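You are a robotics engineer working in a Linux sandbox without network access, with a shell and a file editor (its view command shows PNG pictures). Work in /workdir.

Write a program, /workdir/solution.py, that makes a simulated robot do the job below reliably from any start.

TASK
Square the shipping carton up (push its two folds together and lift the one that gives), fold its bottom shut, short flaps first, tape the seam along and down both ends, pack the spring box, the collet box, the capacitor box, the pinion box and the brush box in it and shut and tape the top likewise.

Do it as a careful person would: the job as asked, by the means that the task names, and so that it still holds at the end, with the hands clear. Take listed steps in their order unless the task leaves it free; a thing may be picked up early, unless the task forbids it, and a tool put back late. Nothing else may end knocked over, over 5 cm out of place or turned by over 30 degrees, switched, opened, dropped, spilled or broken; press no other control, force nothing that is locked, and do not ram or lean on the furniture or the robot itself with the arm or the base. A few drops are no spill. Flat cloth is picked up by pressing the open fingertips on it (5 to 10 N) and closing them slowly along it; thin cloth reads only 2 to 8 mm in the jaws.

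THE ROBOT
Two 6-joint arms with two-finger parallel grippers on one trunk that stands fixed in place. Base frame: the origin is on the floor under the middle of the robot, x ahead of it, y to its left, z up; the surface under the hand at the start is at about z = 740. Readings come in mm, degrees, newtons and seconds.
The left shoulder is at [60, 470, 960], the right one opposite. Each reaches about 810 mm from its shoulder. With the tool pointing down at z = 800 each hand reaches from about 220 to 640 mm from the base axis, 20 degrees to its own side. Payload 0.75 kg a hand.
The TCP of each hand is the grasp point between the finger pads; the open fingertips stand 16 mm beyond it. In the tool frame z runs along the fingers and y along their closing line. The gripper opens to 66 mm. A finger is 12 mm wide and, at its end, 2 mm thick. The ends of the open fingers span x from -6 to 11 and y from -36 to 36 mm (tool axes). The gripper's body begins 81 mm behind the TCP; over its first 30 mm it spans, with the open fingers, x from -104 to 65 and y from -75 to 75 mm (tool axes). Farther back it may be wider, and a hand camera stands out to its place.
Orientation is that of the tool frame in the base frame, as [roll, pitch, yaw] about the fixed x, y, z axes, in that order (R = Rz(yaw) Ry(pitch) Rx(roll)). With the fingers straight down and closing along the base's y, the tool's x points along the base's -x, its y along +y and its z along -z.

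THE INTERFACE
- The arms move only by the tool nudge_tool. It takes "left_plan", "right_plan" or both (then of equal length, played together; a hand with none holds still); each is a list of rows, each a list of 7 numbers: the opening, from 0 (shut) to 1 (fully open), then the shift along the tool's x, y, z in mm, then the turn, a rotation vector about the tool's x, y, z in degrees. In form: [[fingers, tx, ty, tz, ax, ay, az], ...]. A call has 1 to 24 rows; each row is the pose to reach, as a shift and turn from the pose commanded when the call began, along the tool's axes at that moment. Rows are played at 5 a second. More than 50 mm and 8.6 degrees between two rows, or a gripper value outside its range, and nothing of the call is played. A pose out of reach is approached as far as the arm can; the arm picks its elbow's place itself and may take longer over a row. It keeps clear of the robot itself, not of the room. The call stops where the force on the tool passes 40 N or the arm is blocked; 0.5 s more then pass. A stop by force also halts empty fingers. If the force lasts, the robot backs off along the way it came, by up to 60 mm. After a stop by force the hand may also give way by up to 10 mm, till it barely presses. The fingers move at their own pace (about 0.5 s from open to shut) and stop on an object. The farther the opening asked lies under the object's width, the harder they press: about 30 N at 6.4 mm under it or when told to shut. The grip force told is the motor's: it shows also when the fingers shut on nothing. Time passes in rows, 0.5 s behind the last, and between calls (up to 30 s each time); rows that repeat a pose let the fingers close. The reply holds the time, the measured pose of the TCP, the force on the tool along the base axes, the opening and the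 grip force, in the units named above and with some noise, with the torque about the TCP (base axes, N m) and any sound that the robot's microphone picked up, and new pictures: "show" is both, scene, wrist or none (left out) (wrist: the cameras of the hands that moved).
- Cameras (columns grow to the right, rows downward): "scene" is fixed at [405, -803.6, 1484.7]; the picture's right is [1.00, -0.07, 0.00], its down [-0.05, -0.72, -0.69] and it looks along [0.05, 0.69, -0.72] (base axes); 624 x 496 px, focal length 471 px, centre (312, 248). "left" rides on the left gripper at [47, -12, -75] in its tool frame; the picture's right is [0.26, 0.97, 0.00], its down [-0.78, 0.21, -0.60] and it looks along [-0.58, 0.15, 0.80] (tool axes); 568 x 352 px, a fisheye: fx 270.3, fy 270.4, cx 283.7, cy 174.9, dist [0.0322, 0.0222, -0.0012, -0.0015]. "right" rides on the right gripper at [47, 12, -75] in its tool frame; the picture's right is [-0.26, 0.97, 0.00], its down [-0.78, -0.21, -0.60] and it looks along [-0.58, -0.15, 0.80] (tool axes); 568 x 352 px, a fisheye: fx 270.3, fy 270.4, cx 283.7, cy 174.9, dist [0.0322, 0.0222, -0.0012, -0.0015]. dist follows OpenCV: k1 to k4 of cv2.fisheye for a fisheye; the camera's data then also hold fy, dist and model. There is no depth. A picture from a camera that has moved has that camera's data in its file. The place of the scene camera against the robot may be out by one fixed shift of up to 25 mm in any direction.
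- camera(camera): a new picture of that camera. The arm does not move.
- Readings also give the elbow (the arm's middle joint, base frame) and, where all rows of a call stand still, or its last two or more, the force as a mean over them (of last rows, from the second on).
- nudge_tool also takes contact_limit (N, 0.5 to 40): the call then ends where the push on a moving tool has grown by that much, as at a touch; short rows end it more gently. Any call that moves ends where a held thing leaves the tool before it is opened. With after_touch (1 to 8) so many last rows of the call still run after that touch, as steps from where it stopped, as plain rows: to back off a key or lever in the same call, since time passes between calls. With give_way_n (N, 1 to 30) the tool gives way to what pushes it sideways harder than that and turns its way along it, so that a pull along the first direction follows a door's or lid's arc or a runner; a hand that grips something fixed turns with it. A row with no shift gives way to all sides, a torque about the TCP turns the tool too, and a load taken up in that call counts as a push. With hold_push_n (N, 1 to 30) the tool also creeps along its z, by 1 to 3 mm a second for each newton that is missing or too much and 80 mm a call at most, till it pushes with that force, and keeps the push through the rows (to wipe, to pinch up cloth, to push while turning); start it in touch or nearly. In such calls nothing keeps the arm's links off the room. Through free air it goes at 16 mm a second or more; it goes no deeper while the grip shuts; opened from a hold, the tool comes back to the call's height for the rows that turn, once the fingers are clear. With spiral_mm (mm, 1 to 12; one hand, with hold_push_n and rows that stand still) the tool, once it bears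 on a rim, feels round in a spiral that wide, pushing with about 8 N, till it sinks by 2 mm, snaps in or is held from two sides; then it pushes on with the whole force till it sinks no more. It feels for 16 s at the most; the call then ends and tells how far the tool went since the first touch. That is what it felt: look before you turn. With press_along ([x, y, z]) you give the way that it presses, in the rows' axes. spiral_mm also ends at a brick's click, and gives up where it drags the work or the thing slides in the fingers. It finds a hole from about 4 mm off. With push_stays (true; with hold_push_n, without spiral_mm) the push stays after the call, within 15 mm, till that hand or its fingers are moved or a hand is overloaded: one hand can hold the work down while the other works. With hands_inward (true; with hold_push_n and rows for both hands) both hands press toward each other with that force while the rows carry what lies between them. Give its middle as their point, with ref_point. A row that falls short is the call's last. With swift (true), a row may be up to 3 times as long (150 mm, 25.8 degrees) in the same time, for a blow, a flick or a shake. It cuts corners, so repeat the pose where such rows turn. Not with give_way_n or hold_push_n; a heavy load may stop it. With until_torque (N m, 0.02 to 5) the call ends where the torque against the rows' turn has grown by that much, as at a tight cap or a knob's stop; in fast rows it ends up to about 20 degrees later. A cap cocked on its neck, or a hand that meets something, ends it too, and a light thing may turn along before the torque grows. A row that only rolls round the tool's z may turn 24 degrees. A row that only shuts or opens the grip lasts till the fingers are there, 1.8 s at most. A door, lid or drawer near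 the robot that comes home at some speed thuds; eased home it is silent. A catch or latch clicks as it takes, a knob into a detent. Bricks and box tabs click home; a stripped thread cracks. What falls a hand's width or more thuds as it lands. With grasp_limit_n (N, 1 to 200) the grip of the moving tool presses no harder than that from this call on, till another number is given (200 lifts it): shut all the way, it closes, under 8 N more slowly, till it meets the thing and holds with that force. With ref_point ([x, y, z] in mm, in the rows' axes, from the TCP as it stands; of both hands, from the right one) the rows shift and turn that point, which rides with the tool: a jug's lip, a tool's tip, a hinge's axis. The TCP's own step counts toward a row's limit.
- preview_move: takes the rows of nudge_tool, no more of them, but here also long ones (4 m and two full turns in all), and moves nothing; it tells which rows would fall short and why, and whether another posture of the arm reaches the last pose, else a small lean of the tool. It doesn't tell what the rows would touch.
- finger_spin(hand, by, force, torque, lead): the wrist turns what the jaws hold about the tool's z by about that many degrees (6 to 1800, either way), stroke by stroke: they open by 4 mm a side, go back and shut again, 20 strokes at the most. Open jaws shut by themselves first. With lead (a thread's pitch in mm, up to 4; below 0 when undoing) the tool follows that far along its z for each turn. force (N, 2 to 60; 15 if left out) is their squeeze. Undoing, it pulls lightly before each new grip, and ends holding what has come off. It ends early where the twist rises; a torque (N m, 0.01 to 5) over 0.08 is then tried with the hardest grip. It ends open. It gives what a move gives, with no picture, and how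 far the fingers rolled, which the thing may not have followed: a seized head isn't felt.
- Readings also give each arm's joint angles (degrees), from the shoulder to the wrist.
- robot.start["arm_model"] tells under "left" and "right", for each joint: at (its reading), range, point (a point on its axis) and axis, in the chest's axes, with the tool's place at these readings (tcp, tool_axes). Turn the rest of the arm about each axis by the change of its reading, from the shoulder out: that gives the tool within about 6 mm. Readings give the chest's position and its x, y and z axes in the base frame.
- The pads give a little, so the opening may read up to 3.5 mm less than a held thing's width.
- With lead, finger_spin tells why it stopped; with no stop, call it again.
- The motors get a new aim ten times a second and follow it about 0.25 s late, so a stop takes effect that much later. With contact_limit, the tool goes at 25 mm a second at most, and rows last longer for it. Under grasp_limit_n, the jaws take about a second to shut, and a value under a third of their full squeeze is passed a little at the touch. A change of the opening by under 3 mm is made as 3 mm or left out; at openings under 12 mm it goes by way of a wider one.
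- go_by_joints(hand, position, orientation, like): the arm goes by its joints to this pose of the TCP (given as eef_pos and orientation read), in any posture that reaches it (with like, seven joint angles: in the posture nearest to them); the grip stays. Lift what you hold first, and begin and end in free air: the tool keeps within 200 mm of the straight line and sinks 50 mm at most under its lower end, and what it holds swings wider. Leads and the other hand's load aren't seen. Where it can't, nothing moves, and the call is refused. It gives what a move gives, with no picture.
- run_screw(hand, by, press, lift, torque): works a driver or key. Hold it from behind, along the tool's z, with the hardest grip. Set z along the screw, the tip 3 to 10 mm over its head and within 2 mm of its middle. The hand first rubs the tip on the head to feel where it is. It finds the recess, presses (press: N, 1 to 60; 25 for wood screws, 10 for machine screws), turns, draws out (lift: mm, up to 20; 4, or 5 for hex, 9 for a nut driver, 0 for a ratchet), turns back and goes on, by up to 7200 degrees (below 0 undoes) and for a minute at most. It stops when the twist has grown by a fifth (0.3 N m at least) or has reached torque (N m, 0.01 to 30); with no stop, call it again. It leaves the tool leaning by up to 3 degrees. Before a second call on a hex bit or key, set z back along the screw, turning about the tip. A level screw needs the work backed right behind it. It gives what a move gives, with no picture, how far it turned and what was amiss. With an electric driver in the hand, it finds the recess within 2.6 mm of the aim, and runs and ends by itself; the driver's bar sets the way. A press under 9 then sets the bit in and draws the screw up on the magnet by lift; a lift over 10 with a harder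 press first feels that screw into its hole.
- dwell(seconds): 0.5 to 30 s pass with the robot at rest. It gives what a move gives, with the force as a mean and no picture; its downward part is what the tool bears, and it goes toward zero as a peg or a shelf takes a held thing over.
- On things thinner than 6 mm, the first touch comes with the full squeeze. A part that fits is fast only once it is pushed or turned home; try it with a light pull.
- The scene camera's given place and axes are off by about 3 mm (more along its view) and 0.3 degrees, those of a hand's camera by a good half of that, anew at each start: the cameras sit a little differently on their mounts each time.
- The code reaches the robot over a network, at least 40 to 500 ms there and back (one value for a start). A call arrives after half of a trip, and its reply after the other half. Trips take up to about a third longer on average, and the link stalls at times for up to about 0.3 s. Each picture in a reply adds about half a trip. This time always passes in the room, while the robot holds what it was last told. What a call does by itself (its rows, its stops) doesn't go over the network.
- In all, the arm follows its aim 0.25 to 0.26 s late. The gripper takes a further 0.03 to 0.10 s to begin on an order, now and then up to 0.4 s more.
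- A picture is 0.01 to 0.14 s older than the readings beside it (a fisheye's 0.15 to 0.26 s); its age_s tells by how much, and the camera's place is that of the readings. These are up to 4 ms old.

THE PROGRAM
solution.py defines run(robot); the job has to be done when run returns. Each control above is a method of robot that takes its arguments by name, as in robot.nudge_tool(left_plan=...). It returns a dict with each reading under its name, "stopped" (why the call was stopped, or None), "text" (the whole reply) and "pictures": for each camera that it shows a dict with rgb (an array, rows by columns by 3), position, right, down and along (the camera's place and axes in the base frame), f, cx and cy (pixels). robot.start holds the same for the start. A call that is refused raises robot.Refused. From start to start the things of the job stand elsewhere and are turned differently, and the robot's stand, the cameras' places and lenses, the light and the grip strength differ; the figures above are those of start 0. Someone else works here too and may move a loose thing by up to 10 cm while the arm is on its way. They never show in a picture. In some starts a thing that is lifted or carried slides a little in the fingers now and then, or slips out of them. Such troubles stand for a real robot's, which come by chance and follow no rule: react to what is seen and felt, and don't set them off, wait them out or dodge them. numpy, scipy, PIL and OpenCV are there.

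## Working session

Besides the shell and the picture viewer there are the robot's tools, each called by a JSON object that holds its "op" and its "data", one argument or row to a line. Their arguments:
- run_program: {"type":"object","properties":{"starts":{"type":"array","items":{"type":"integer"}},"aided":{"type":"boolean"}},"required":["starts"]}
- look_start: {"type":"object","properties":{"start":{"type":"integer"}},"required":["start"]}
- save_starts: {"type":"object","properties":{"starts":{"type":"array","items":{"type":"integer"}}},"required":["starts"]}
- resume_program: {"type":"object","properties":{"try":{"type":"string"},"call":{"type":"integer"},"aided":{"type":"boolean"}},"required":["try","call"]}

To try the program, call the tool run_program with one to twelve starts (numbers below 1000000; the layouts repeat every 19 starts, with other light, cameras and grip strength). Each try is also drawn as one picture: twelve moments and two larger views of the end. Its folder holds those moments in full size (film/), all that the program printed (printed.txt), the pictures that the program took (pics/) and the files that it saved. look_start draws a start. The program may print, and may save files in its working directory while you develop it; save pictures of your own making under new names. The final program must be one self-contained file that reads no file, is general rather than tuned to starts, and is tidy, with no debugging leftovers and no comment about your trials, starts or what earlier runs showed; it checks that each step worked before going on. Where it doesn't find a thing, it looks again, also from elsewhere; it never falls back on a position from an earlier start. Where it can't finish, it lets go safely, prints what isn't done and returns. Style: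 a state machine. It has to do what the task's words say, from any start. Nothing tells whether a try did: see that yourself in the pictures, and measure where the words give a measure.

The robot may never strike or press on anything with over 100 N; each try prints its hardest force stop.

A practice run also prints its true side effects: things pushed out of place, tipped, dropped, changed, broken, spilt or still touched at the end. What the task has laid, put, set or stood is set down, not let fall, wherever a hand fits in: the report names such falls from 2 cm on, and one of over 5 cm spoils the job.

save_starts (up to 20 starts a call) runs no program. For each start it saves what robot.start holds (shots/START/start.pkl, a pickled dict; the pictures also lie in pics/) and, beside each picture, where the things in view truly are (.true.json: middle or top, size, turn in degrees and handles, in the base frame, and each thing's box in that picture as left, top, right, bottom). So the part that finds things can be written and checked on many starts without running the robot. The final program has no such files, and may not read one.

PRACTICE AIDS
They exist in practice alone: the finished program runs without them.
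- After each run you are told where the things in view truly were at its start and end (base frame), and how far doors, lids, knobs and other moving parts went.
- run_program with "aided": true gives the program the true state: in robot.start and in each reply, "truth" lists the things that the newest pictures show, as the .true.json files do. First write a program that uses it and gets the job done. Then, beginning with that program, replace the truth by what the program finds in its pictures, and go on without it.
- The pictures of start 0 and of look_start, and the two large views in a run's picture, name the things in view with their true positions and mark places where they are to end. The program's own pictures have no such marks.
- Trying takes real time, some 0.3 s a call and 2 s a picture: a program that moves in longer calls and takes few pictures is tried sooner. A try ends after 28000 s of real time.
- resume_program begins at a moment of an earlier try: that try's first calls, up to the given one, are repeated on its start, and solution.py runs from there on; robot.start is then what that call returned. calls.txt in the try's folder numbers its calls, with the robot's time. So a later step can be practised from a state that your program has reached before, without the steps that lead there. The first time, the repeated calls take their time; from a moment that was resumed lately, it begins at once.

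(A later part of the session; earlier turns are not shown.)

```bash
cd /workdir; sed -n 1,460p src/40_job.py
```

```text
# ---------------------------------------------------------------- the job

def pinch(flap, along, height, lean, facing):
    """The hand that takes a flap by its faces, leaning in the flap's plane."""
    return flap @ Pose(np.array([along, 0, height]), axes(-Z * cos(lean) - X * sin(lean), facing * X))


def leaning(place, toward, lean, front=-Z):
    """The hand whose wrist leans from the vertical toward a level direction, with its camera toward `front`."""
    return Pose(place, axes(-Z * cos(lean) - toward * sin(lean), front))


def peering(place, target, roll=0.0):
    """The hand whose camera looks at a target from a place."""
    sight = unit(np.subtract(target, place))
    attitude = axes(sight, -sight * [1, 1, 0]) @ turn(Z, roll) @ turn(Y, 22)
    return Pose(place + attitude @ [-47, 0, 91], attitude)


def astray(thing, other, distance, angle):
    return norm(thing.pose.p - other.pose.p) > distance or thing.pose.angle_to(other.pose) > angle


class Job:
    """The state machine. A state does one step; `decide` names the next from what has been seen and felt since."""

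    WORK, WORK_YAW = np.array([445.0, -160.0]), -45.0
    PARKED = np.array([-25, -45, 120, 0, 85, 0.0])
    TRIES = {"clear": 14, "pack": 8, "seek": 8, "place": 7}

    def __init__(self, robot):
        self.rig = Rig(robot)
        self.left, self.right = self.rig.arms
        self.sides = {self.left: -1, self.right: 1}
        self.eyes = Eyes(self.rig)
        self.rig.obstacles = lambda: self.clutter() + (self.carton.blocks() if self.carton else [])
        self.carton, self.guesses = None, []
        self.gun = self.gun_home = self.gun_hold = None
        self.boxes, self.packed, self.held = {}, set(), None
        self.taped, self.fresh_tape, self.seam_shift = 0, False, np.zeros(3)
        self.tries = Counter()

    def run(self):
        while state := self.decide():
            name = state.__name__
            self.tries[name] += 1
            if self.tries[name] > self.TRIES.get(name, 5):
                return self.give_up(name)
            self.note(state)
            try:
                state()
            except (Setback, self.rig.robot.Refused) as setback:
                print(f"{name}: {setback}")
                self.retreat()
        self.park(*self.rig.arms)
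        print("The carton is packed, shut and taped.")

    def decide(self):
        if self.carton is None:
            return self.survey
        if self.held:
            return self.put_back
        if self.gun_hold is not None:
            return self.tape if not self.guesses and self.next_step() == self.tape else self.put_gun
        if self.guesses:
            return self.inspect
        if self.gun is None or len(self.boxes) + len(self.packed) < len(BOXES):
            return self.seek
        step = self.next_step()
        return self.take_gun if step == self.tape or astray(self.gun, self.gun_home, 35, 20) else step

    def next_step(self):
        """What the carton needs next."""
        carton = self.carton
        short, long = min(carton.bends[0:4:2]), min(carton.bends[1:4:2])
        if self.taped == 2:
            return None
        if carton.lying and carton.shear < 14:
            if any(map(self.in_the_way, self.boxes.items())):
                return self.clear
            return self.slide if carton.shear < 6 and astray(carton, self.at_opening(), 22, 7) else self.open_up
        if self.taped == 1 and not carton.has_bottom:
            return self.swing if astray(carton, self.at_turning(), 25, 10) else self.turn_over
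        if self.fresh_tape and long > 80:
            return self.check_tape
        if carton.lying or astray(carton, self.at_work(), 35, 14):
            return self.place
        if carton.shear < 76:
            return self.square_up
        if self.taped and self.boxes:
            return self.splay if max(carton.bends[1:4:2]) > -35 else self.pack
        if short < 18:
            return self.crease_short
        if short < 72 and long < 40:
            return self.fold_short
        return self.fold_long if long < 40 else self.tape

    def retreat(self):
        """Lets go of the carton and lifts the hands out of touch; notes a load that is gone."""
        for arm in self.rig.arms:
            laden = len(arm.cargo) > 0
            with suppress(Setback, self.rig.robot.Refused):
                if arm.pose.p[2] < TABLE + 230 and not laden:
                    self.rig.jaws({arm: min((arm.opening + 14) / 66, 1)})
                    self.rig.move({arm: [arm.pose.back(25), arm.pose.back(25) + 110 * Z]}, step=15)
                elif laden:
                    self.rig.move({arm: arm.pose + np.clip(TABLE + 330 - arm.pose.p[2], 0, 110) * Z}, step=15)
            if laden and arm.opening < 12:
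                if self.gun_hold is not None:
                    self.gun = None
                    self.hold_gun(None)
                self.held, arm.cargo = None, np.zeros((0, 4))

    def give_up(self, name):
        for step in [self.put_back] * bool(self.held) + [self.put_gun] * (self.gun_hold is not None) + [self.retreat]:
            with suppress(Setback, self.rig.robot.Refused):
                step()
        undone = ["the bottom is not shut and taped"] * (self.taped < 1) + [f"the {n} box is not packed" for n in BOXES if n not in self.packed]
        undone += ["the top is not shut and taped"] * (self.taped < 2) or ["the tape gun is not back in its place"]
        print(f"Giving up at '{name}':", "; ".join(undone) + ".")

    def clutter(self, but=None):
        """The table and the loose things on it."""
        blocks = [Block(upright([600, 0, TABLE - 50], 0), np.array([400.0, 900, 50]))]
        blocks += [box.blocks()[0] for name, box in self.boxes.items() if name != but]
        return blocks + (self.gun.bulk() if self.gun and self.gun_hold is None and but != "gun" else [])

    def park(self, *arms):
        for arm in arms:
            self.rig.travel(arm, self.PARKED, grip=1.0)

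    def at_work(self, yaw=WORK_YAW):
        """The carton standing at the work place."""
        height = Carton.ON_BOTTOM if self.carton.has_bottom else Carton.ON_FLAPS
        return self.carton.moved(upright([*self.WORK, TABLE + height], yaw))

    def at_opening(self):
        """The flat carton at the nearest place where both hands reach its folds, clear of the tape gun."""
        flat = self.carton
        place = np.clip(flat.pose.p, [435, -185, 0], [470, -110, 1000])
        pose = Pose(place, flat.pose.R).turned(Z, np.clip(flat.yaw, -97, -82) - flat.yaw)
        while pose.p[1] < -70 and min(gap(block, pose.at([275, 0, 0])) for block in self.gun.bulk()) < 55:
            pose = pose + 5 * Y
        return flat.moved(pose)

    def at_turning(self):
        return self.carton.moved(self.at_work(-70).pose + 20 * Y)

    # ---- looking

    LOOKOUTS = {"left": [(380, 260, 1100), (400, 150, 1120), (450, 260, 1100), (300, 100, 1150)],
                "right": [(190, -270, 1130), (200, -150, 1150), (150, -400, 1150), (400, -450, 1120)]}
    TOUR = [((380, 260, 1100), (430, 130), (330, -430, 1100), (600, -520)),
            ((300, 150, 1120), (480, -50), (330, -250, 1150), (445, -160)),
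            ((450, 330, 1050), (520, 200), (450, -600, 1080), (600, -450)),
            ((450, 50, 1150), (445, -160), (250, -400, 1080), (450, -450))]
    CALIBRATION = [(400, 150, 1120, 0), (300, 100, 1000, 50), (300, 100, 1000, -50), (430, 60, 1050, 110), (430, 60, 1050, -110)]

    def peer(self, arm, place, target, roll=0.0):
        self.rig.begin(arm, {0: [arm.within_reach(peering(np.array(place, float), target, roll))]}, 1.0)

    def survey(self):
        """Finds the flat carton, and the errors of cameras and arms from how the hands see it."""
        rig, eyes, again = self.rig, self.eyes, self.tries["survey"] - 1
        for arm in rig.arms:
            rig.travel(arm, self.PARKED + [-20 * (again % 3), 0, -15 * (again % 2), 0, 0, 0], grip=1.0)
        scene, = eyes.views("scene")
        eyes.balance([scene], ())
        flat = Carton(upright([460, -220, TABLE + 6.6], -80) @ Pose(np.zeros(3), turn(X, 90)), 2.0, (0.0,) * 8)
        carton, share = eyes.locate([scene], "carton", flat, radius=240, turns=range(-48, 49, 8))
        if share < eyes.FAINT:
            raise Setback("the flat carton is not in sight")
        eyes.balance([scene], carton.blocks())
        shots = {arm: [] for arm in rig.arms}
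        for arm, side in self.sides.items():
            for x, y, z, roll in self.CALIBRATION:
                self.peer(arm, (x, -125 - side * (y + 125), z + 15 * again), carton.pose.p + 50 * Y * (side < 0), roll)
                shots[arm].append((arm.joints, eyes.views(arm.name)[0]))
            self.park(arm)
        if astray(eyes.locate(eyes.views("scene"), "carton", carton)[0], carton, 6, 2):
            raise Setback("the carton has moved")
        self.carton = eyes.calibrate(scene, carton, shots)

    def seek(self):
        """Looks for the tape gun and the boxes whose places are not known, each time from elsewhere."""
        stop = self.TOUR[(self.tries["seek"] - 1) % len(self.TOUR)]
        self.peer(self.left, stop[0], (*stop[1], TABLE))
        self.peer(self.right, stop[2], (*stop[3], TABLE))
        views = self.eyes.views("scene", "left", "right")
        if self.gun is None:
            gun, share = self.eyes.find(views, "gun", [Gun(upright([0, 0, TABLE + Gun.ON_SIDE], 0))], self.rig.obstacles())
            if share < self.eyes.FAINT:
                raise Setback("the tape gun is not in sight")
            self.gun, self.gun_home = gun, self.gun_home or gun
        for name in [name for name in BOXES if name not in self.boxes and name not in self.packed]:
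            if self.inside(views, name):
                self.packed.add(name)
                continue
            box, share = self.eyes.find(views, name, Box.shapes(name), self.rig.obstacles())
            if share >= self.eyes.FAINT:
                self.boxes[name] = box
        if len(self.boxes) + len(self.packed) < len(BOXES):
            raise Setback("a box is not in sight")
        del self.tries["seek"]

    def inside(self, views, name):
        """Whether the views show a box in the open carton."""
        room = Block(self.carton.pose, np.array([Carton.LENGTH, Carton.WIDTH, Carton.HEIGHT]) / 2)
        return self.carton.has_bottom and not self.carton.lying and any(gap(room, place) < 0 for place in spots(views, name, TABLE + 35))

    def inspect(self):
        """Looks at the carton with all three cameras, from lookouts that leave the scene camera's sight free."""
        corners = np.array([self.carton.corner(*signs) for signs in itertools.product((1, -1), repeat=2)])
        sight = np.linspace(corners, self.eyes.scene_place, 20).reshape(-1, 3)
        for arm in self.rig.arms:
            def hiding(place):
                balls = arm.balls(arm.ease([peering(np.array(place, float), self.carton.pose.p)])[1])
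                return (np.linalg.norm(sight[:, None] - balls[:, :3], axis=2) < balls[:, 3] + 15).any(1).sum()

            places = sorted(self.LOOKOUTS[arm.name], key=hiding)
            self.peer(arm, places[(self.tries["inspect"] - 1) % len(places)], self.carton.pose.p)
        carton, share = self.eyes.carton(self.eyes.views("scene", "left", "right"), self.guesses, self.clutter())
        if share < self.eyes.FAINT:
            raise Setback("the carton is not in sight")
        self.carton, self.guesses = carton, []
        del self.tries["inspect"]

    def confirm(self, *arms):
        """Looks whether the carton is still in its place, just before the hands touch it."""
        views = self.eyes.views("scene", *[arm.name for arm in arms])
        carton, share = self.eyes.locate(views, "carton", self.carton, self.clutter())
        if share >= self.eyes.PLAIN and astray(carton, self.carton, 14, 6):
            self.carton, self.guesses = carton, [carton]
            raise Setback("the carton has moved")

    def expect(self, *outcomes):
        """Notes how the carton may be after the step that begins now, the intended way first."""
        self.guesses = [*outcomes, self.carton]

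    def done(self):
        """Takes the carton to be as intended till it is looked at."""
        self.carton = self.guesses[0]

    def feel_flap(self, *arms):
        if not all(0.8 < arm.opening < 10 for arm in arms):
            raise Setback("the fingers have missed the flap")

    # ---- the boxes

    SLOTS = {"collet": (-50, 33, 11), "capacitor": (50, 33, 11), "spring": (-68, -34, 19), "pinion": (0, -33, -10),
             "brush": (69, -34, 19)}

    def box_grips(self, name, box, packing):
        """The grips that fit a box, the plainer ones first; to pack it, the hand has to lean clear of the short flaps."""
        quarters = [q for q in (0, 2, 1, 3) if box.size[1 - q % 2] <= (box.size[1] if packing else 56)]
        leans = self.SLOTS[name][2:] if packing else (0, 12, -12, 24, -24, 35, -35)
        return sorted(itertools.product(quarters, leans, (0, 12, -12)),
                      key=lambda g: abs(g[1]) + 2 * abs(g[2]) + 3 * box.size[1 - g[0] % 2])

    def rate_grip(self, arm, name, box, grip, carton):
        """How easily a hand takes a box that lies so, or sets it down there."""
        hand = box.pose @ box.grip(*grip)
        if arm.slack(hand) < 0:
            return -99.0
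        spread = min(box.size[1 - grip[0] % 2] + 24, 66) / 2
        fingers = hand.at([[x * (6 + 0.4 * back), y * (spread + 3 + 0.3 * back), -back]
                           for x in (-1, 0, 1) for y in (-1, 1) for back in (0, 15, 30, 60)])
        blocks = self.clutter(but=name) + carton.blocks()
        return min(3 * min(gap(block, fingers).min() for block in blocks[1:]), arm.ease([hand + 70 * Z, hand], blocks)[0], 12)

    def best_grip(self, arm, name, box, carton, packing=False):
        best = -99.0, None
        for grip in self.box_grips(name, box, packing):
            best = max(best, (self.rate_grip(arm, name, box, grip, carton), grip), key=lambda pair: pair[0])
            if best[0] >= 12:
                break
        return best

    def pick(self, arm, name, grip):
        """Takes a box off the table; gives the hand's pose in the box's frame."""
        rig, known = self.rig, self.boxes[name]
        hand, width = known.pose @ known.grip(*grip), known.size[1 - grip[0] % 2]
        rig.begin(arm, {0: [hand + 75 * Z, hand]}, min((width + 24) / 66, 1))
        del self.boxes[name]
        box, share = self.eyes.locate(self.eyes.views(arm.name), name, known, rig.obstacles(), 42)
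        if share < self.eyes.FAINT - 0.1 * self.tries["lost", name] or astray(box, known, 30, 25):
            self.tries["lost", name] += 1
            raise Setback(f"the {name} box is not where it was")
        hand, hold = box.pose @ box.grip(*grip), box.grip(*grip[:2])
        rig.move({arm: hand + 28 * Z})
        rig.settle([arm])
        rig.move({arm: hand}, step=10)
        rig.jaws({arm: 0.0})
        self.note(("picked", name, grip))
        if abs(arm.opening + 1.5 - width) > 5:
            raise Setback(f"the fingers have missed the {name} box")
        self.held, arm.cargo = (arm, name, box, hold), np.array([[*hold.inverse().p, 42]])
        rig.move({arm: hand + 80 * Z}, step=15)
        return hold

    def set_down(self, hand, height):
        """Lowers the held box till it stands, lets go and rises by a height."""
        rig, arm = self.rig, self.held[0]
        rig.move({arm: hand + 22 * Z}, step=18)
        rig.settle([arm])
        if arm.opening < 12:
            raise Setback("the box has slipped out")
        rig.move({arm: Goal(hand, push=-2 * Z)}, step=6)
        self.note(("down", self.held[1]))
        rig.jaws({arm: (arm.opening + 11) / 66}, 3)
        self.held, arm.cargo = None, np.zeros((0, 4))
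        rig.move({arm: hand + height * Z}, step=18)

    def put_back(self, place=None):
        """Sets the held box on the table, by default where it was taken from."""
        arm, name, box, hold = self.held
        box = place or box
        self.rig.begin(arm, {0: [box.pose @ hold + 80 * Z, box.pose @ hold]})
        self.set_down(box.pose @ hold, 75)
        found, share = self.eyes.locate(self.eyes.views(arm.name), name, box, self.rig.obstacles(), 42)
        if share >= self.eyes.FAINT:
            self.boxes[name] = found
        self.park(arm)

    def shift_box(self, name, places, wanted):
        """Moves a box to the first of the places where it is free and wanted, by whichever arm can."""
        box, blocks = self.boxes[name], self.clutter(but=name)[1:] + self.carton.blocks()
        places = [np.r_[place, box.pose.p[2]] for place in places]
        places = [place for place in places if min(gap(block, place) for block in blocks) > norm(box.size[:2]) / 2 + 12]
        for arm in self.rig.arms:
            rating, grip = self.best_grip(arm, name, box, self.carton)
            for place, yaw in itertools.product(places if rating > 0 else [], range(0, 360, 20)):
                moved = box.moved(upright(place, yaw))
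                if self.rate_grip(arm, name, moved, grip[:2], self.carton) > 6 and wanted(moved):
                    self.park(self.rig.arms[arm is self.left])
                    self.pick(arm, name, grip)
                    self.put_back(moved)
                    return True
        return False

    def in_the_way(self, item, margin=0):
        """Whether a box lies where the carton or a hand needs room, or could not be fetched later."""
        (name, box), flat = item, self.at_opening()
        opened = Carton(upright([*self.WORK, TABLE + Carton.ON_BOTTOM], self.WORK_YAW), 90.0, (0, -55, 0, -55) + (90,) * 4)
        zones = [Block(upright([*self.WORK, TABLE], -55), np.array([185.0, 125, 60])),
                 Block(upright(flat.corner(-1, -1), flat.yaw), np.array([85.0, 45, 60])),
                 Block(upright(flat.pose.at([0, 0, 50]), flat.yaw), np.array([195.0, 190, 60])),
                 Block(upright(self.carton.pose.p, self.carton.yaw), np.array([195.0, 135, 60]))]
        outline = box.pose.at(np.array([[1, 1, 0], [1, -1, 0], [-1, 1, 0], [-1, -1, 0]]) * box.size / 2)
        return min(gap(zone, outline).min() for zone in zones) < margin or self.best_grip(self.left, name, box, opened)[0] < 1 + margin / 3

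    def clear(self):
        """Moves a box that is in the way to the left."""
        grid = sorted(itertools.product(range(350, 561, 30), range(-30, 331, 30)), key=lambda p: norm(np.subtract(p, [420, 250])))
        for name, _ in sorted(filter(self.in_the_way, self.boxes.items()), key=lambda item: -item[1].pose.p[1]):
            if self.shift_box(name, grid, lambda box: not self.in_the_way((name, box), 15)):
                return
        raise Setback("a box cannot be moved out of the way")

    def pack(self):
        """Packs one box with the right hand, or has the left one pass a box to it."""
        rig, arm, relay = self.rig, self.right, self.WORK + [-75, 215]
        names = sorted(self.boxes, key=lambda n: norm(self.boxes[n].pose.p[:2] - relay))
        for name in names:
            rating, grip = self.best_grip(arm, name, self.boxes[name], self.carton, True)
            if rating > 3:
                break
        else:
            places = sorted((relay + step for step in itertools.product((0, 15, 30), range(-30, 61, 15))), key=lambda p: norm(p - relay))
            for name in names:
                if self.shift_box(name, places, lambda box: self.best_grip(arm, name, box, self.carton, True)[0] > 9):
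                    return
            raise Setback("no box can be passed to the right hand")
        self.park(self.left)
        height, (along, across, _) = self.boxes[name].size[2], self.SLOTS[name]
        hold = self.pick(arm, name, grip)

        def hand(facing):
            floor = -Carton.ON_BOTTOM + Carton.BOARD * (1 + (abs(along) > 0))
            place = np.array([along, across, floor + height / 2 + 3])
            return self.carton.pose @ Pose(place, turn(X, 7 * np.sign(across)) @ turn(Z, facing - 90 * grip[0])) @ hold

        facings = [0, 180] if along == 0 else [0 if along > 0 else 180]
        facing = rig.begin(arm, {f: [hand(f) + 190 * Z, hand(f)] for f in facings})
        self.confirm(arm)
        self.expect()
        rig.move({arm: hand(facing) + 180 * Z})
        rig.settle([arm])
        self.set_down(hand(facing), 180)
        if self.inside(self.eyes.views(arm.name), name):
            self.packed.add(name)
            del self.tries["pack"]

    # ---- the carton

    def slide(self):
        """Drags the flat carton under the fingertips to where it is opened; from afar, first with the right hand alone."""
        rig, carton, target, arms = self.rig, self.carton, self.at_opening(), self.rig.arms
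        if norm(carton.pose.at([-130, 0, 30]) - self.left.shoulder) > 715:
            target, arms = carton.moved(Pose(target.pose.p + 30 * Y, carton.pose.R)), [self.right]

        def hand(arm, stage, choice):
            (lean, facing), place = choice, stage.pose.at([130 * self.sides[arm] * (len(arms) - 1), 5, 30])
            return leaning(place, unit((arm.shoulder - place) * [1, 1, 0]), lean, facing * Z)

        choices = list(itertools.product((10, 20, 28, 35), (-1, 1)))
        self.park(*[arm for arm in rig.arms if arm not in arms])
        chosen = {arm: rig.begin(arm, {c: [hand(arm, carton, c) + 70 * Z, hand(arm, carton, c), hand(arm, target, c)] for c in choices},
                                 0.0 if len(arms) > 1 else 1.0, self.clutter(), enough=15) for arm in arms}
        self.confirm(*arms)
        self.expect(target)
        rig.move({arm: hand(arm, carton, chosen[arm]) + 20 * Z for arm in arms})
        rig.move({arm: Goal(hand(arm, carton, chosen[arm]), push=-5 * Z) for arm in arms}, step=8)
        self.note(list(chosen.values()))
        goals = {arm: hand(arm, target, chosen[arm]) for arm in arms}
        rig.move({arm: Goal(goal, push=2 * unit(goal.p - arm.target.p + 0.1) - 5 * Z) for arm, goal in goals.items()}, step=10)
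        self.note("dragged")
        rig.move({arm: [arm.pose + 10 * Z, arm.pose + 70 * Z] for arm in arms}, step=15)
        self.done()

    def open_up(self):
        """Pushes the flat carton's folds together and lifts the right one till the short walls stand."""
        rig, left, right, carton = self.rig, self.left, self.right, self.carton
        along, _, front = carton.pose.R.T
        openings, raised = {left: 3.0, right: 14.0}, max(carton.shear, 2)

        def nail(arm, place, lean=30):
            """The hand whose inner fingertip is at a place."""
            outward = self.sides[arm] * along
            return leaning(place + (openings[arm] / 2 + 2) * (outward * cos(lean) - Z * sin(lean)), outward, lean, front)

        def span():
            return along @ (right.pose.p - left.pose.p) - (openings[left] + openings[right] + 8) / 2 * cos(30)

        def squeeze(poses, force):
            return {arm: Goal(pose, push=-force * self.sides[arm] * along - (6 if arm is left else 3 * (raised < 4)) * Z)
                    for arm, pose in poses.items()}

        folds = {arm: carton.corner(side, side) for arm, side in self.sides.items()}
        width = along @ (folds[right] - folds[left])
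        folds[left][2] = TABLE + (openings[left] + 4) * sin(30)
        starts = {arm: nail(arm, folds[arm] + 12 * side * along) for arm, side in self.sides.items()}
        for arm, start in starts.items():
            rig.begin(arm, {0: [start + 70 * Z, start]}, openings[arm] / 66)
        self.confirm(left, right)
        self.expect(*[carton.sheared(shear).settled() for shear in (25, 45)])
        rig.move({arm: start + 20 * Z for arm, start in starts.items()})
        rig.settle(rig.arms)
        rig.move(squeeze({arm: start - 2 * Z for arm, start in starts.items()}, 0), step=8)
        self.note(("down", round(span() - width)))
        touches = {arm: arm.pose - 12 * side * along for arm, side in self.sides.items()}
        for force in (6, 9):
            rig.move(squeeze(touches, force), step=6)
            touches = {arm: arm.pose for arm in rig.arms}
            self.note(("touch", round(span() - width)))
        if abs(span() - width) > 15:
            raise Setback("the fingertips do not bear on both folds")
        fold = touches[right].p - nail(right, np.zeros(3)).p
```

```bash
cd /workdir; sed -n 460,900p src/40_job.py
```

```text
        fold = touches[right].p - nail(right, np.zeros(3)).p
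        hinge = fold - Carton.WIDTH * (along * cos(raised) + Z * sin(raised))

        def arc(angle, radius, force, lean=30):
            place = hinge + radius * (along * cos(angle) + Z * sin(angle)) + 3 * (along * sin(angle) - Z * cos(angle)) * (angle > 30)
            return Goal(nail(right, place, lean), push=-force * along)

        def held(force):
            return Goal(touches[left], push=0.8 * force * along - 6 * Z)

        if raised < 8:
            rig.move({left: [held(12), held(20)], right: [arc(11, 150, 12), arc(11, 150, 19)]}, step=6)
            self.note(("pushed", round(span() - width)))
            if width - span() > 35:
                raise Setback("a fingertip has slipped off its fold")
        rig.move({left: [held(12), held(8), held(5)], right: [arc(20, 148, 12), arc(30, 146, 8), arc(45, 142, 5)]}, step=8)
        self.note("45")
        rig.move({left: held(4), right: [arc(*step) for step in ((60, 138, 3, 35), (75, 133, 3, 45), (93, 128, 3, 54))]}, step=10)
        self.note("88")
        rig.wait(8)
        rig.move({left: held(1), right: [arc(75, 133, 0, 45), arc(55, 140, 0, 40), arc(35, 150, 0, 40)]}, step=12)
        rig.move({left: touches[left] + 90 * Z - 25 * along, right: [arc(28, 190, 0, 40), arc(45, 235, 0, 35)]}, step=20)
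        self.done()

    def place(self):
        """Brings the carton to the work place, standing."""
        if self.carton.lying or abs(self.carton.bends[Carton.RIGHT]) < 25:
            self.carry(self.at_work(self.WORK_YAW - 10 * (self.carton.shear < 60)))
        else:
            self.shove(self.at_work())

    def carry(self, target):
        """Moves the carton by a long flap to where the target stands."""
        rig, arm, carton, lying = self.rig, self.right, self.carton, self.carton.lying
        taken = Carton.LEFT if lying else Carton.RIGHT
        flap = carton.flap(taken)
        ways = {}
        for dip, lean, along, facing in itertools.product((25, 35, 45) if lying else (0,), (0, -20, 20, -40),
                                                          (-55,) if lying else (0, -45, 45), (1, -1)):
            hold = pinch(flap, along, 35, lean, facing).turned(flap.R[:, 0], -dip) - 0.3 * dip * Z
            goal = pinch(target.flap(taken), along, 35, lean, facing)
            height = goal.p[2] + (65 if lying else 20)
            ways[dip, lean, along, facing] = [hold.back(80), hold, hold + (height - hold.p[2]) * Z, goal + (height - goal.p[2]) * Z,
                                              goal, goal.back(75)]
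        self.park(self.left)
        choice = rig.begin(arm, ways, 1.0)
        self.confirm(arm)
        self.expect(target)
        self.note(choice)
        _, hold, raised, above, goal, after = ways[choice]
        rig.move({arm: hold}, step=15)
        self.note("around")
        rig.move({arm: Goal(hold + 2.2 * choice[0] * Z, 0.0)}, step=18)
        rig.jaws({arm: 0.0}, 2)
        self.note("pinched")
        self.feel_flap(arm)
        rig.move({arm: [raised, above, goal + 8 * Z]}, step=18, sweep=5)
        self.note("carried")
        rig.move({arm: Goal(goal, push=-3 * Z)}, step=5)
        rig.jaws({arm: 0.5})
        rig.move({arm: after}, step=20)
        self.done()

    def square_up(self):
        """Shears the standing carton by its long flaps far past square, so that it springs back to square."""
        rig, carton = self.rig, self.carton
        flaps = {self.left: Carton.RIGHT, self.right: Carton.LEFT}
        leans = {self.left: (38, 44, 50), self.right: (15, 8, 0)}
        along = Carton.LENGTH / 2 - np.clip(32 / np.tan(np.radians(min(carton.shear, 80))), 52, 78)
        square = self.at_work().bent(range(4), 0.0)._replace(shear=88.0)
        lifted = square.moved(square.pose + 15 * Z)

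        def hand(arm, stage, lean, facing):
            return pinch(stage.flap(flaps[arm]), along, 45, lean, facing)

        def goals(stages, force=0.0):
            apart = [unit(hand(self.right, stage, 0, 1).p - hand(self.left, stage, 0, 1).p) for stage in stages]
            return {arm: [Goal(hand(arm, stage, *choice), push=-force * self.sides[arm] * way) for stage, way in zip(stages, apart)]
                    for arm, choice in choices.items()}

        stages = [carton, carton.moved(carton.pose + 12 * Z)] + [lifted.sheared(shear) for shear in (60, 90, 115, 139)]
        choices = {arm: rig.begin(arm, {c: [hand(arm, carton, *c) + 70 * Z] + [hand(arm, stage, *c) for stage in stages]
                                        for c in itertools.product(leans[arm], (1, -1))}, 0.55) for arm in flaps}
        self.note(list(choices.values()))
        self.confirm(*flaps)
        self.expect(square)
        rig.move(goals(stages[:1]), step=15)
        rig.settle(rig.arms)
        rig.jaws({arm: 0.0 for arm in flaps}, 5)
        self.note("pinched")
        self.feel_flap(*flaps)
        rig.move(goals(stages[1:4], 2), step=10)
        self.note("90")
        rig.move(goals(stages[4:], 5), step=10)
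        self.note("138")
        rig.wait(14)
        self.note("held")
        rig.move(goals([lifted.sheared(112), lifted, square]), step=12)
        self.note("down")
        rig.jaws({arm: 0.5 for arm in flaps})
        rig.move({arm: arm.target.back(35) + 50 * Z for arm in flaps}, step=15)
        self.done()

    def crease_short(self):
        """Bends a short flap inward by pinching it and rolling the hand about its crease."""
        rig, arm, carton = self.rig, self.right, self.carton
        flap = Carton.NEAR if carton.bends[Carton.NEAR] < 18 else Carton.FAR

        def hand(bend, along, lean, facing):
            return pinch(carton.flap(flap, bend), along, 40, lean, facing)

        start = carton.bends[flap]
        choices = itertools.product((0, -12, 12, -24, 24), (0, -8, 8, -16, 16), (1, -1))
        self.park(self.left)
        choice = rig.begin(arm, {c: [hand(start, *c).back(80), hand(start, *c), hand(55, *c)] for c in choices}, 0.7,
                           avoid=[carton.blocks()[4 + long] for long in (Carton.LEFT, Carton.RIGHT)])
        self.note(choice)
        self.confirm(arm)
        self.expect(carton.bent([flap], 30.0))
        rig.move({arm: hand(start, *choice)}, step=20)
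        rig.jaws({arm: 0.0}, 5)
        self.feel_flap(arm)
        rig.move({arm: [Goal(hand(bend, *choice), push=-10 * Z) for bend in np.linspace(start, 55, 5)]}, sweep=4)
        self.note("rolled")
        rig.wait(8)
        rig.move({arm: [hand(55, *choice), hand(31, *choice)]}, sweep=4)
        rig.jaws({arm: 0.35}, 3)
        rig.move({arm: [hand(31, *choice).back(60), hand(31, *choice).back(60) + 50 * Z]}, step=20)
        self.done()

    def fold_short(self):
        """Pushes both short flaps deep into the carton, so that they spring back to level."""
        rig, carton = self.rig, self.carton
        flaps = {self.left: Carton.NEAR, self.right: Carton.FAR}

        def finger(arm, bend, radius, force, lean):
            flap = carton.flap(flaps[arm], bend)
            outward = carton.wall(flaps[arm]).R[:, 1]
            return Goal(leaning(flap.at([0, 2, radius]), outward, lean), 0.0, -force * flap.R[:, 1])

        for arm in flaps:
            rig.begin(arm, {0: [finger(arm, -5, 110, 0, 42).pose, finger(arm, 137, 56, 0, 28).pose]}, 0.0)
        self.confirm(*flaps)
        self.expect(carton.bent(flaps.values(), 84.0))
        rig.move({arm: finger(arm, 8, 56, 0, 42) for arm in flaps})
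        rig.settle(rig.arms, 3)
        steps = [(50, 60, 5, 42), (80, 56, 7, 40), (95, 56, 8, 36), (110, 56, 9, 33), (125, 56, 11, 30), (137, 56, 13, 28)]
        rig.move({arm: [finger(arm, *step) for step in steps] for arm in flaps}, step=10)
        self.note("deep")
        rig.wait(15)
        rig.move({arm: [finger(arm, 60, 52, 0, 38), finger(arm, 0, 130, 0, 42)] for arm in flaps}, step=14)
        self.done()

    def long_finger(self, arm, bend, radius, force, slant, face=1):
        """A shut hand that pushes at the outer (face 1) or inner (-1) face of the long flap on its side."""
        carton, side = self.carton, -self.sides[arm]
        flap = carton.flap(Carton.LEFT if side > 0 else Carton.RIGHT, bend)
        along, across, _ = carton.pose.R.T
        lengthwise, outward = slant
        tool = -unit(Z + along * np.tan(np.radians(lengthwise)) + side * across * np.tan(np.radians(outward)))
        place, normal = flap.at([0, 2 * face, radius]) - 25 * along, face * flap.R[:, 1]
        if face > 0:
            overlap = Carton.FLAP - radius
            if bend < 0:
                place, normal = flap.at([0, 2, Carton.FLAP]) - overlap * Z - 25 * along, side * across
            flank = 6 * side * across - along * max(overlap, 0) * np.tan(np.radians(lengthwise + 20 * np.sign(lengthwise)))
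            place = place + flank * np.clip(1 - bend / 45, 0, 1)
        return Goal(Pose(place, axes(tool, -side * along)), 0.0, -force * normal)

    SLANTS = {"left": [(-40, 20), (-45, 15), (-35, 25), (-50, 15)], "right": [(25, 25), (15, 30), (35, 20)]}

    def fold_long(self):
        """Pushes both long flaps down; they spring back to a gable."""
        rig, carton = self.rig, self.carton
        starts = {self.left: min(carton.bends[Carton.LEFT], -1), self.right: min(carton.bends[Carton.RIGHT], -1)}

        def beside(arm, slant):
            return self.long_finger(arm, starts[arm], 55, 0, slant).pose - 22 * self.sides[arm] * carton.pose.R[:, 1]

        slants = {arm: rig.begin(arm, {slant: [beside(arm, slant) + 75 * Z, beside(arm, slant), self.long_finger(arm, 90, 55, 0, slant).pose]
                                       for slant in self.SLANTS[arm.name]}, 0.0) for arm in starts}
        self.note(list(slants.values()))
        self.confirm(*starts)
        self.expect(carton.bent([Carton.LEFT, Carton.RIGHT], 53.0))
        rig.move({arm: beside(arm, slants[arm]) for arm in starts})
        rig.settle(rig.arms, 3)
        if min(starts.values()) < -15:
            rig.move({arm: [self.long_finger(arm, bend, 55, force, slants[arm]) for bend, force in zip(np.linspace(start, 0, 4), (1, 3, 3.5, 4))]
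                      for arm, start in starts.items()}, step=6)
            self.note("upright")
            rig.wait(6)
        for bends in ((0, 30), (45, 90)):
            rig.move({arm: [self.long_finger(arm, bend, 55, np.interp(bend, [0, 90], [2, 9]), slants[arm])
                            for bend in np.linspace(*bends, 4)] for arm in starts}, step=8)
            self.note(bends)
        rig.wait(12)
        rig.move({arm: [self.long_finger(arm, bend, radius, 0, slants[arm]) for bend, radius in ((65, 55), (35, 58), (10, 120))]
                  for arm in starts}, step=12)
        self.done()

    def splay(self):
        """Spreads the long flaps so that a hand fits in."""
        rig, carton = self.rig, self.carton
        slants = {}
        for arm in rig.arms:
            slants[arm] = rig.begin(arm, {slant: [self.long_finger(arm, 15, 55, 0, slant, -1).pose + 70 * Z,
                                                  self.long_finger(arm, -98, 55, 0, slant, -1).pose]
                                          for slant in {"left": [(-38, 0), (-45, 0)], "right": [(30, 5), (20, 5)]}[arm.name]}, 0.0)
        self.confirm(*rig.arms)
        self.expect(carton.bent([Carton.LEFT, Carton.RIGHT], -58.0))
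        rig.move({arm: self.long_finger(arm, 15, 55, 0, slants[arm], -1) for arm in rig.arms})
        rig.settle(rig.arms, 3)
        for bends in ((0, -40), (-55, -98)):
            rig.move({arm: [self.long_finger(arm, bend, 55, np.interp(-bend, [0, 90], [2, 7]), slants[arm], -1)
                            for bend in np.linspace(*bends, 4)] for arm in rig.arms}, step=8)
            self.note(bends)
        rig.wait(12)
        rig.move({arm: [self.long_finger(arm, bend, radius, 0, slants[arm], -1) for bend, radius in ((-60, 55), (-30, 58), (-10, 130))]
                  for arm in rig.arms}, step=12)
        self.done()

    def shove(self, target):
        """Slides the shut carton over the table, caged at two opposite corners between open fingers."""
        rig, carton = self.rig, self.carton

        def hand(arm, stage, choice, away=0.0):
            side, (lean, facing) = self.sides[arm], choice
            outward = side * stage.pose.R @ heading(-45)
            place = stage.corner(side, -side) + (away - 23) * outward + 12 * Z
            return Goal(leaning(place, outward, lean, facing * Z), 1.0, -2.5 * outward * (away == 0))

        stages = [(carton, 22), (carton, 0), (target, 0), (target, 25)]
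        choices = list(itertools.product((40, 32, 25, 48), (-1, 1)))
        chosen = {arm: rig.begin(arm, {c: [hand(arm, carton, c, 22).pose + 70 * Z] + [hand(arm, s, c, away).pose for s, away in stages]
                                       for c in choices}, 1.0, self.clutter(), enough=15) for arm in rig.arms}
        self.note(list(chosen.values()))
        self.confirm(*rig.arms)
        self.expect(target)
        for stage, away in stages:
            rig.move({arm: hand(arm, stage, chosen[arm], away) for arm in rig.arms}, step=8, sweep=3)
            self.note(away)
        rig.move({arm: arm.target + 80 * Z for arm in rig.arms})
        self.done()

    def swing(self):
        """Turns the carton so that both hands reach its ends."""
        self.shove(self.at_turning())

    def turn_over(self):
        """Squeezes the carton's ends between both hands and lays it on its side, the open flaps toward the robot."""
        rig, carton, pivot = self.rig, self.carton, np.array([0, -25.0, 2])
        lying = carton.pose @ Pose(np.zeros(3), turn(X, -90))
        lying = lying + (TABLE + Carton.WIDTH / 2 + Carton.BOARD - lying.p[2]) * Z + 20 * carton.pose.R[:, 1]
        start, end = carton.pose.at(pivot), lying.at(pivot)
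        stages = [(start, 0), (start + 45 * Z, 0), (start + 45 * Z, 45), (end + 30 * Z, 90), (end + 2 * Z, 90)]

        def hand(arm, stage, choice, away=0.0):
            """Fingertips grip a wall only while they stand nearly square to it."""
            (place, roll), (dip, swing, facing) = stage, choice
            outward = self.sides[arm] * carton.pose.R[:, 0]
            pose = leaning(place + (Carton.LENGTH / 2 + Carton.BOARD + 1 + away) * outward, turn(Z, -swing) @ outward, 90 - dip)
            return pose.rolled(facing + self.sides[arm] * roll)

        def way(arm, choice):
            touch = hand(arm, stages[0], choice, 22)
            return [touch + 100 * Z, touch] + [hand(arm, stage, choice) for stage in stages]

        def goals(stages, force, away=0.0):
            return {arm: [Goal(hand(arm, stage, chosen[arm], away), push=-force * side * carton.pose.R[:, 0]) for stage in stages]
                    for arm, side in self.sides.items()}

        choices = [(*slant, facing) for slant in ((8, 0), (8, 8), (13, 0), (13, 8)) for facing in range(-180, 180, 45)]
        chosen = {arm: rig.begin(arm, {c: way(arm, c) for c in choices}, 0.0, self.clutter(), enough=15) for arm in rig.arms}
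        self.note(list(chosen.values()))
        self.confirm(*rig.arms)
        self.expect(Carton(lying @ Pose(np.zeros(3), turn(X, 180)), 180 - carton.shear, (0.0,) * 4 + (90.0,) * 4))
        rig.move(goals(stages[:1], 0, 22))
        rig.settle(rig.arms)
        rig.move(goals(stages[:1], 0), step=6)
        rig.move(goals(stages[:1], 11), step=6)
        self.note("squeezed")
        for stage in stages[1:]:
            rig.move(goals([stage], 11), step=10, sweep=5)
            self.note(stage[1:])
        rig.move(goals(stages[-1:], 0, 25), step=6)
        rig.move({arm: arm.target + 120 * Z for arm in rig.arms})
        self.done()

    # ---- the tape

    def hold_gun(self, hold):
        """Notes how the hand lies in the gun's frame, or that it has let go."""
        arm, self.gun_hold = self.right, hold
        if hold is None:
            arm.load, arm.contact, arm.cargo = None, np.zeros(3), np.zeros((0, 4))
        else:
            arm.load, arm.contact = (Gun.WEIGHT, hold.local([20, 0, 0])), hold.local(Gun.ROLLER)
            arm.cargo = np.column_stack([hold.local(Gun.BALLS[:, :3]), Gun.BALLS[:, 3]])

    def take_gun(self):
        """Takes the tape gun by its handle; it tips in the jaws till the handle rests against the hand."""
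        rig, arm, known = self.rig, self.right, self.gun
        hand = known.pose @ Gun.grip(72)
        rig.begin(arm, {0: [hand.back(100), hand, hand + 190 * Z]}, 1.0)
        gun, share = self.eyes.refine(self.eyes.views("right", "scene"), "gun", known, self.clutter(but="gun"), (20, 14, 10, 7, 5, 3))
        self.gun = None
        if share < self.eyes.FAINT - 0.1 * self.tries["lost", "gun"] or astray(gun, known, 20, 10):
            self.tries["lost", "gun"] += 1
            self.gun_home = self.gun_home if astray(known, self.gun_home, 35, 20) else None
            raise Setback("the tape gun is not where it was")
        hand = gun.pose @ Gun.grip(72)
        rig.move({arm: hand.back(50)})
        rig.settle([arm])
        rig.move({arm: hand}, step=12)
        rig.settle([arm])
        rig.jaws({arm: 0.0}, 5)
        self.note("gripped")
        if not 16 < arm.opening < 28:
            raise Setback("the fingers have missed the tape gun's handle")
        self.hold_gun(Gun.grip(34))
        rig.move({arm: hand + 190 * Z}, step=10)

    def roller(self, place, lean, push=NO_PUSH):
        """The goal that brings the gun's roller to a place in the lid's frame."""
        lid = self.carton.lid
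        attitude = lid.R @ axes(-Y, X * sin(lean) - Z * cos(lean))
        gun = Pose(lid.at(place + self.seam_shift) - attitude @ Gun.ROLLER, attitude)
        return Goal(gun @ self.gun_hold, 0.0, lid.R @ push)

    def land(self, place, normal, lean, force):
        """Sets the roller on a face with a force, and notes where the face is felt."""
        rig, arm = self.rig, self.right
        rig.move({arm: self.roller(place + 20 * normal, lean)}, step=12)
        rig.settle([arm])
        rig.move({arm: self.roller(place + 3 * normal, lean)}, step=5)
        for _ in range(4):
            rig.move({arm: self.roller(place, lean, -force * normal)}, step=5)
            short = (arm.pose.at(arm.contact) - arm.target.at(arm.contact)) @ self.carton.lid.R @ normal
            self.seam_shift += short * normal
            if abs(short) < 2.5:
                return

    def stroke(self, start, end, normal, lean, overrun=0):
        """Rolls tape on between two places on a face; where the tape is not heard to run, it tries beside that."""
        rig, arm = self.rig, self.right
        places = np.linspace(start, end, int(norm(np.subtract(end, start)) / 40) + 2) + Gun.ROLLER_RADIUS * normal
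        onward, done, middle = unit(places[1] - places[0]), 0, self.seam_shift[1]
        self.seam_shift = middle * Y
        for aside, force in ((0, 7), (0, 11), (14, 9), (-14, 9), (26, 9), (-26, 9)):
            self.seam_shift[1], done = middle + aside, max(done - 1, 0)
            self.land(places[done], normal, lean, force)
            self.note("pressed")
            for place in places[done + 1:]:
                rips = rig.rips
                rig.move({arm: self.roller(place, lean, onward - force * normal)}, step=5)
                self.note("rolled")
                if rig.rips == rips:
                    break
                done += 1
            else:
                place = place + overrun * onward
                rig.move({arm: self.roller(place, lean, onward - force * normal)}, step=5)
                self.note("overrun")
            rig.move({arm: self.roller(place + 20 * normal, lean)}, step=8)
            if done == len(places) - 1:
                return
        raise Setback("the tape does not take")

    def tape(self):
        """Rolls one strip up the far end, along the seam and down the near end, while the left hand holds the flaps."""
        rig, left, right, lid = self.rig, self.left, self.right, self.carton.lid
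        end, self.seam_shift = Carton.LENGTH / 2 + Carton.BOARD, np.zeros(3)
        way = [self.roller(*goal) for goal in (([end + 40, 0, 75], 8), ([end + 30, 0, -55], 8), ([0, 0, 12], 12),
                                               ([-end, 0, 12], 12), ([-end - 30, 0, -55], 55))]
        rig.begin(right, {0: [goal.pose for goal in way]})
        self.peer(left, (400, 100, 1080), right.pose.at(right.contact / 2))
        views = self.eyes.views("scene", "left")
        hold, share = self.eyes.held_gun(views, self.gun_hold, self.carton.blocks())
        if share >= self.eyes.FAINT:
            self.hold_gun(hold)
        press = leaning(lid.at([-65, 0, 0]), lid.R @ heading(150), 45)
        rig.begin(left, {0: [press + 95 * Z, press]}, 1.0)
        self.confirm(left)
        self.expect(self.carton.bent(range(4), 90.0))
        self.fresh_tape = True
        rig.move({left: [press + 55 * Z, Goal(press + 35 * Z, push=-7 * Z), Goal(press, push=-20 * Z)]}, step=8)
        self.note("held")
        self.stroke([end, 0, -46], [end, 0, -18], X, 8, overrun=24)
        rig.move({right: self.roller([end + 25, 0, 32], 10)}, step=12)
        self.stroke([end - 10, 0, 0], [5, 0, 0], Z, 12)
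        aside = leaning(lid.at([-10, 58, 0]), lid.R @ heading(135), 45)
        rig.move({left: [Goal(press + 25 * Z), Goal(aside + 25 * Z, 0.0), Goal(aside, push=-16 * Z)]}, step=12)
        self.note("aside")
        self.stroke([20, 0, 0], [18 - end, 0, 0], Z, 12, overrun=20)
        rig.move({right: self.roller([-end - 38, 0, 32], 55)}, step=12, sweep=4)
        self.stroke([-end, 0, -8], [-end, 0, -34], -X, 55, overrun=8)
        self.land(np.array([-end - Gun.ROLLER_RADIUS, 0, -20]), -X, 55, 7)
        rig.move({right: self.roller([-end - Gun.ROLLER_RADIUS, 0, 15], 55, 7 * X)}, step=5)
        self.note("corner")
        rig.move({right: [self.roller([-end - 50, 0, 25], 50), self.roller([-end - 90, 0, 60], 30)]}, step=12)
        self.note("cut")
        rig.move({left: aside + 100 * Z})
        self.done()
        self.park(left)

    def put_gun(self):
        """Lays the tape gun down where it was found."""
        rig, arm = self.rig, self.right
        down = self.gun_home.pose @ Gun.grip(72)
        rig.begin(arm, {0: [down + 190 * Z, down]})
        rig.move({arm: down + 3 * Z}, step=8)
        self.note("down")
        self.hold_gun(None)
        self.gun = self.gun_home
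        rig.move({arm: down}, step=5)
        rig.jaws({arm: 0.8})
        rig.move({arm: down.back(110)}, step=15)
        gun, share = self.eyes.locate(self.eyes.views("right", "scene"), "gun", self.gun_home, self.clutter(but="gun"), 56)
        self.gun = gun if share >= self.eyes.FAINT else None

    def check_tape(self):
        """Looks whether the tape runs all along the seam and down both ends."""
        lid = self.carton.lid
        self.peer(self.left, lid.at([-300, 90, 200]), lid.at([-80, 0, 0]))
        self.peer(self.right, lid.at([270, -130, 220]), lid.at([80, 0, 0]))
        whole = self.eyes.tape_is_whole(self.eyes.views("scene", "left", "right"), self.carton)
        self.fresh_tape = False
        if not whole:
            raise Setback("the tape is not whole")
        self.carton, self.taped = self.carton.bent(range(4), 90.0), self.taped + 1
        self.tries.clear()

    def note(self, what):
        pass


def run(robot):
    Job(robot).run()
```

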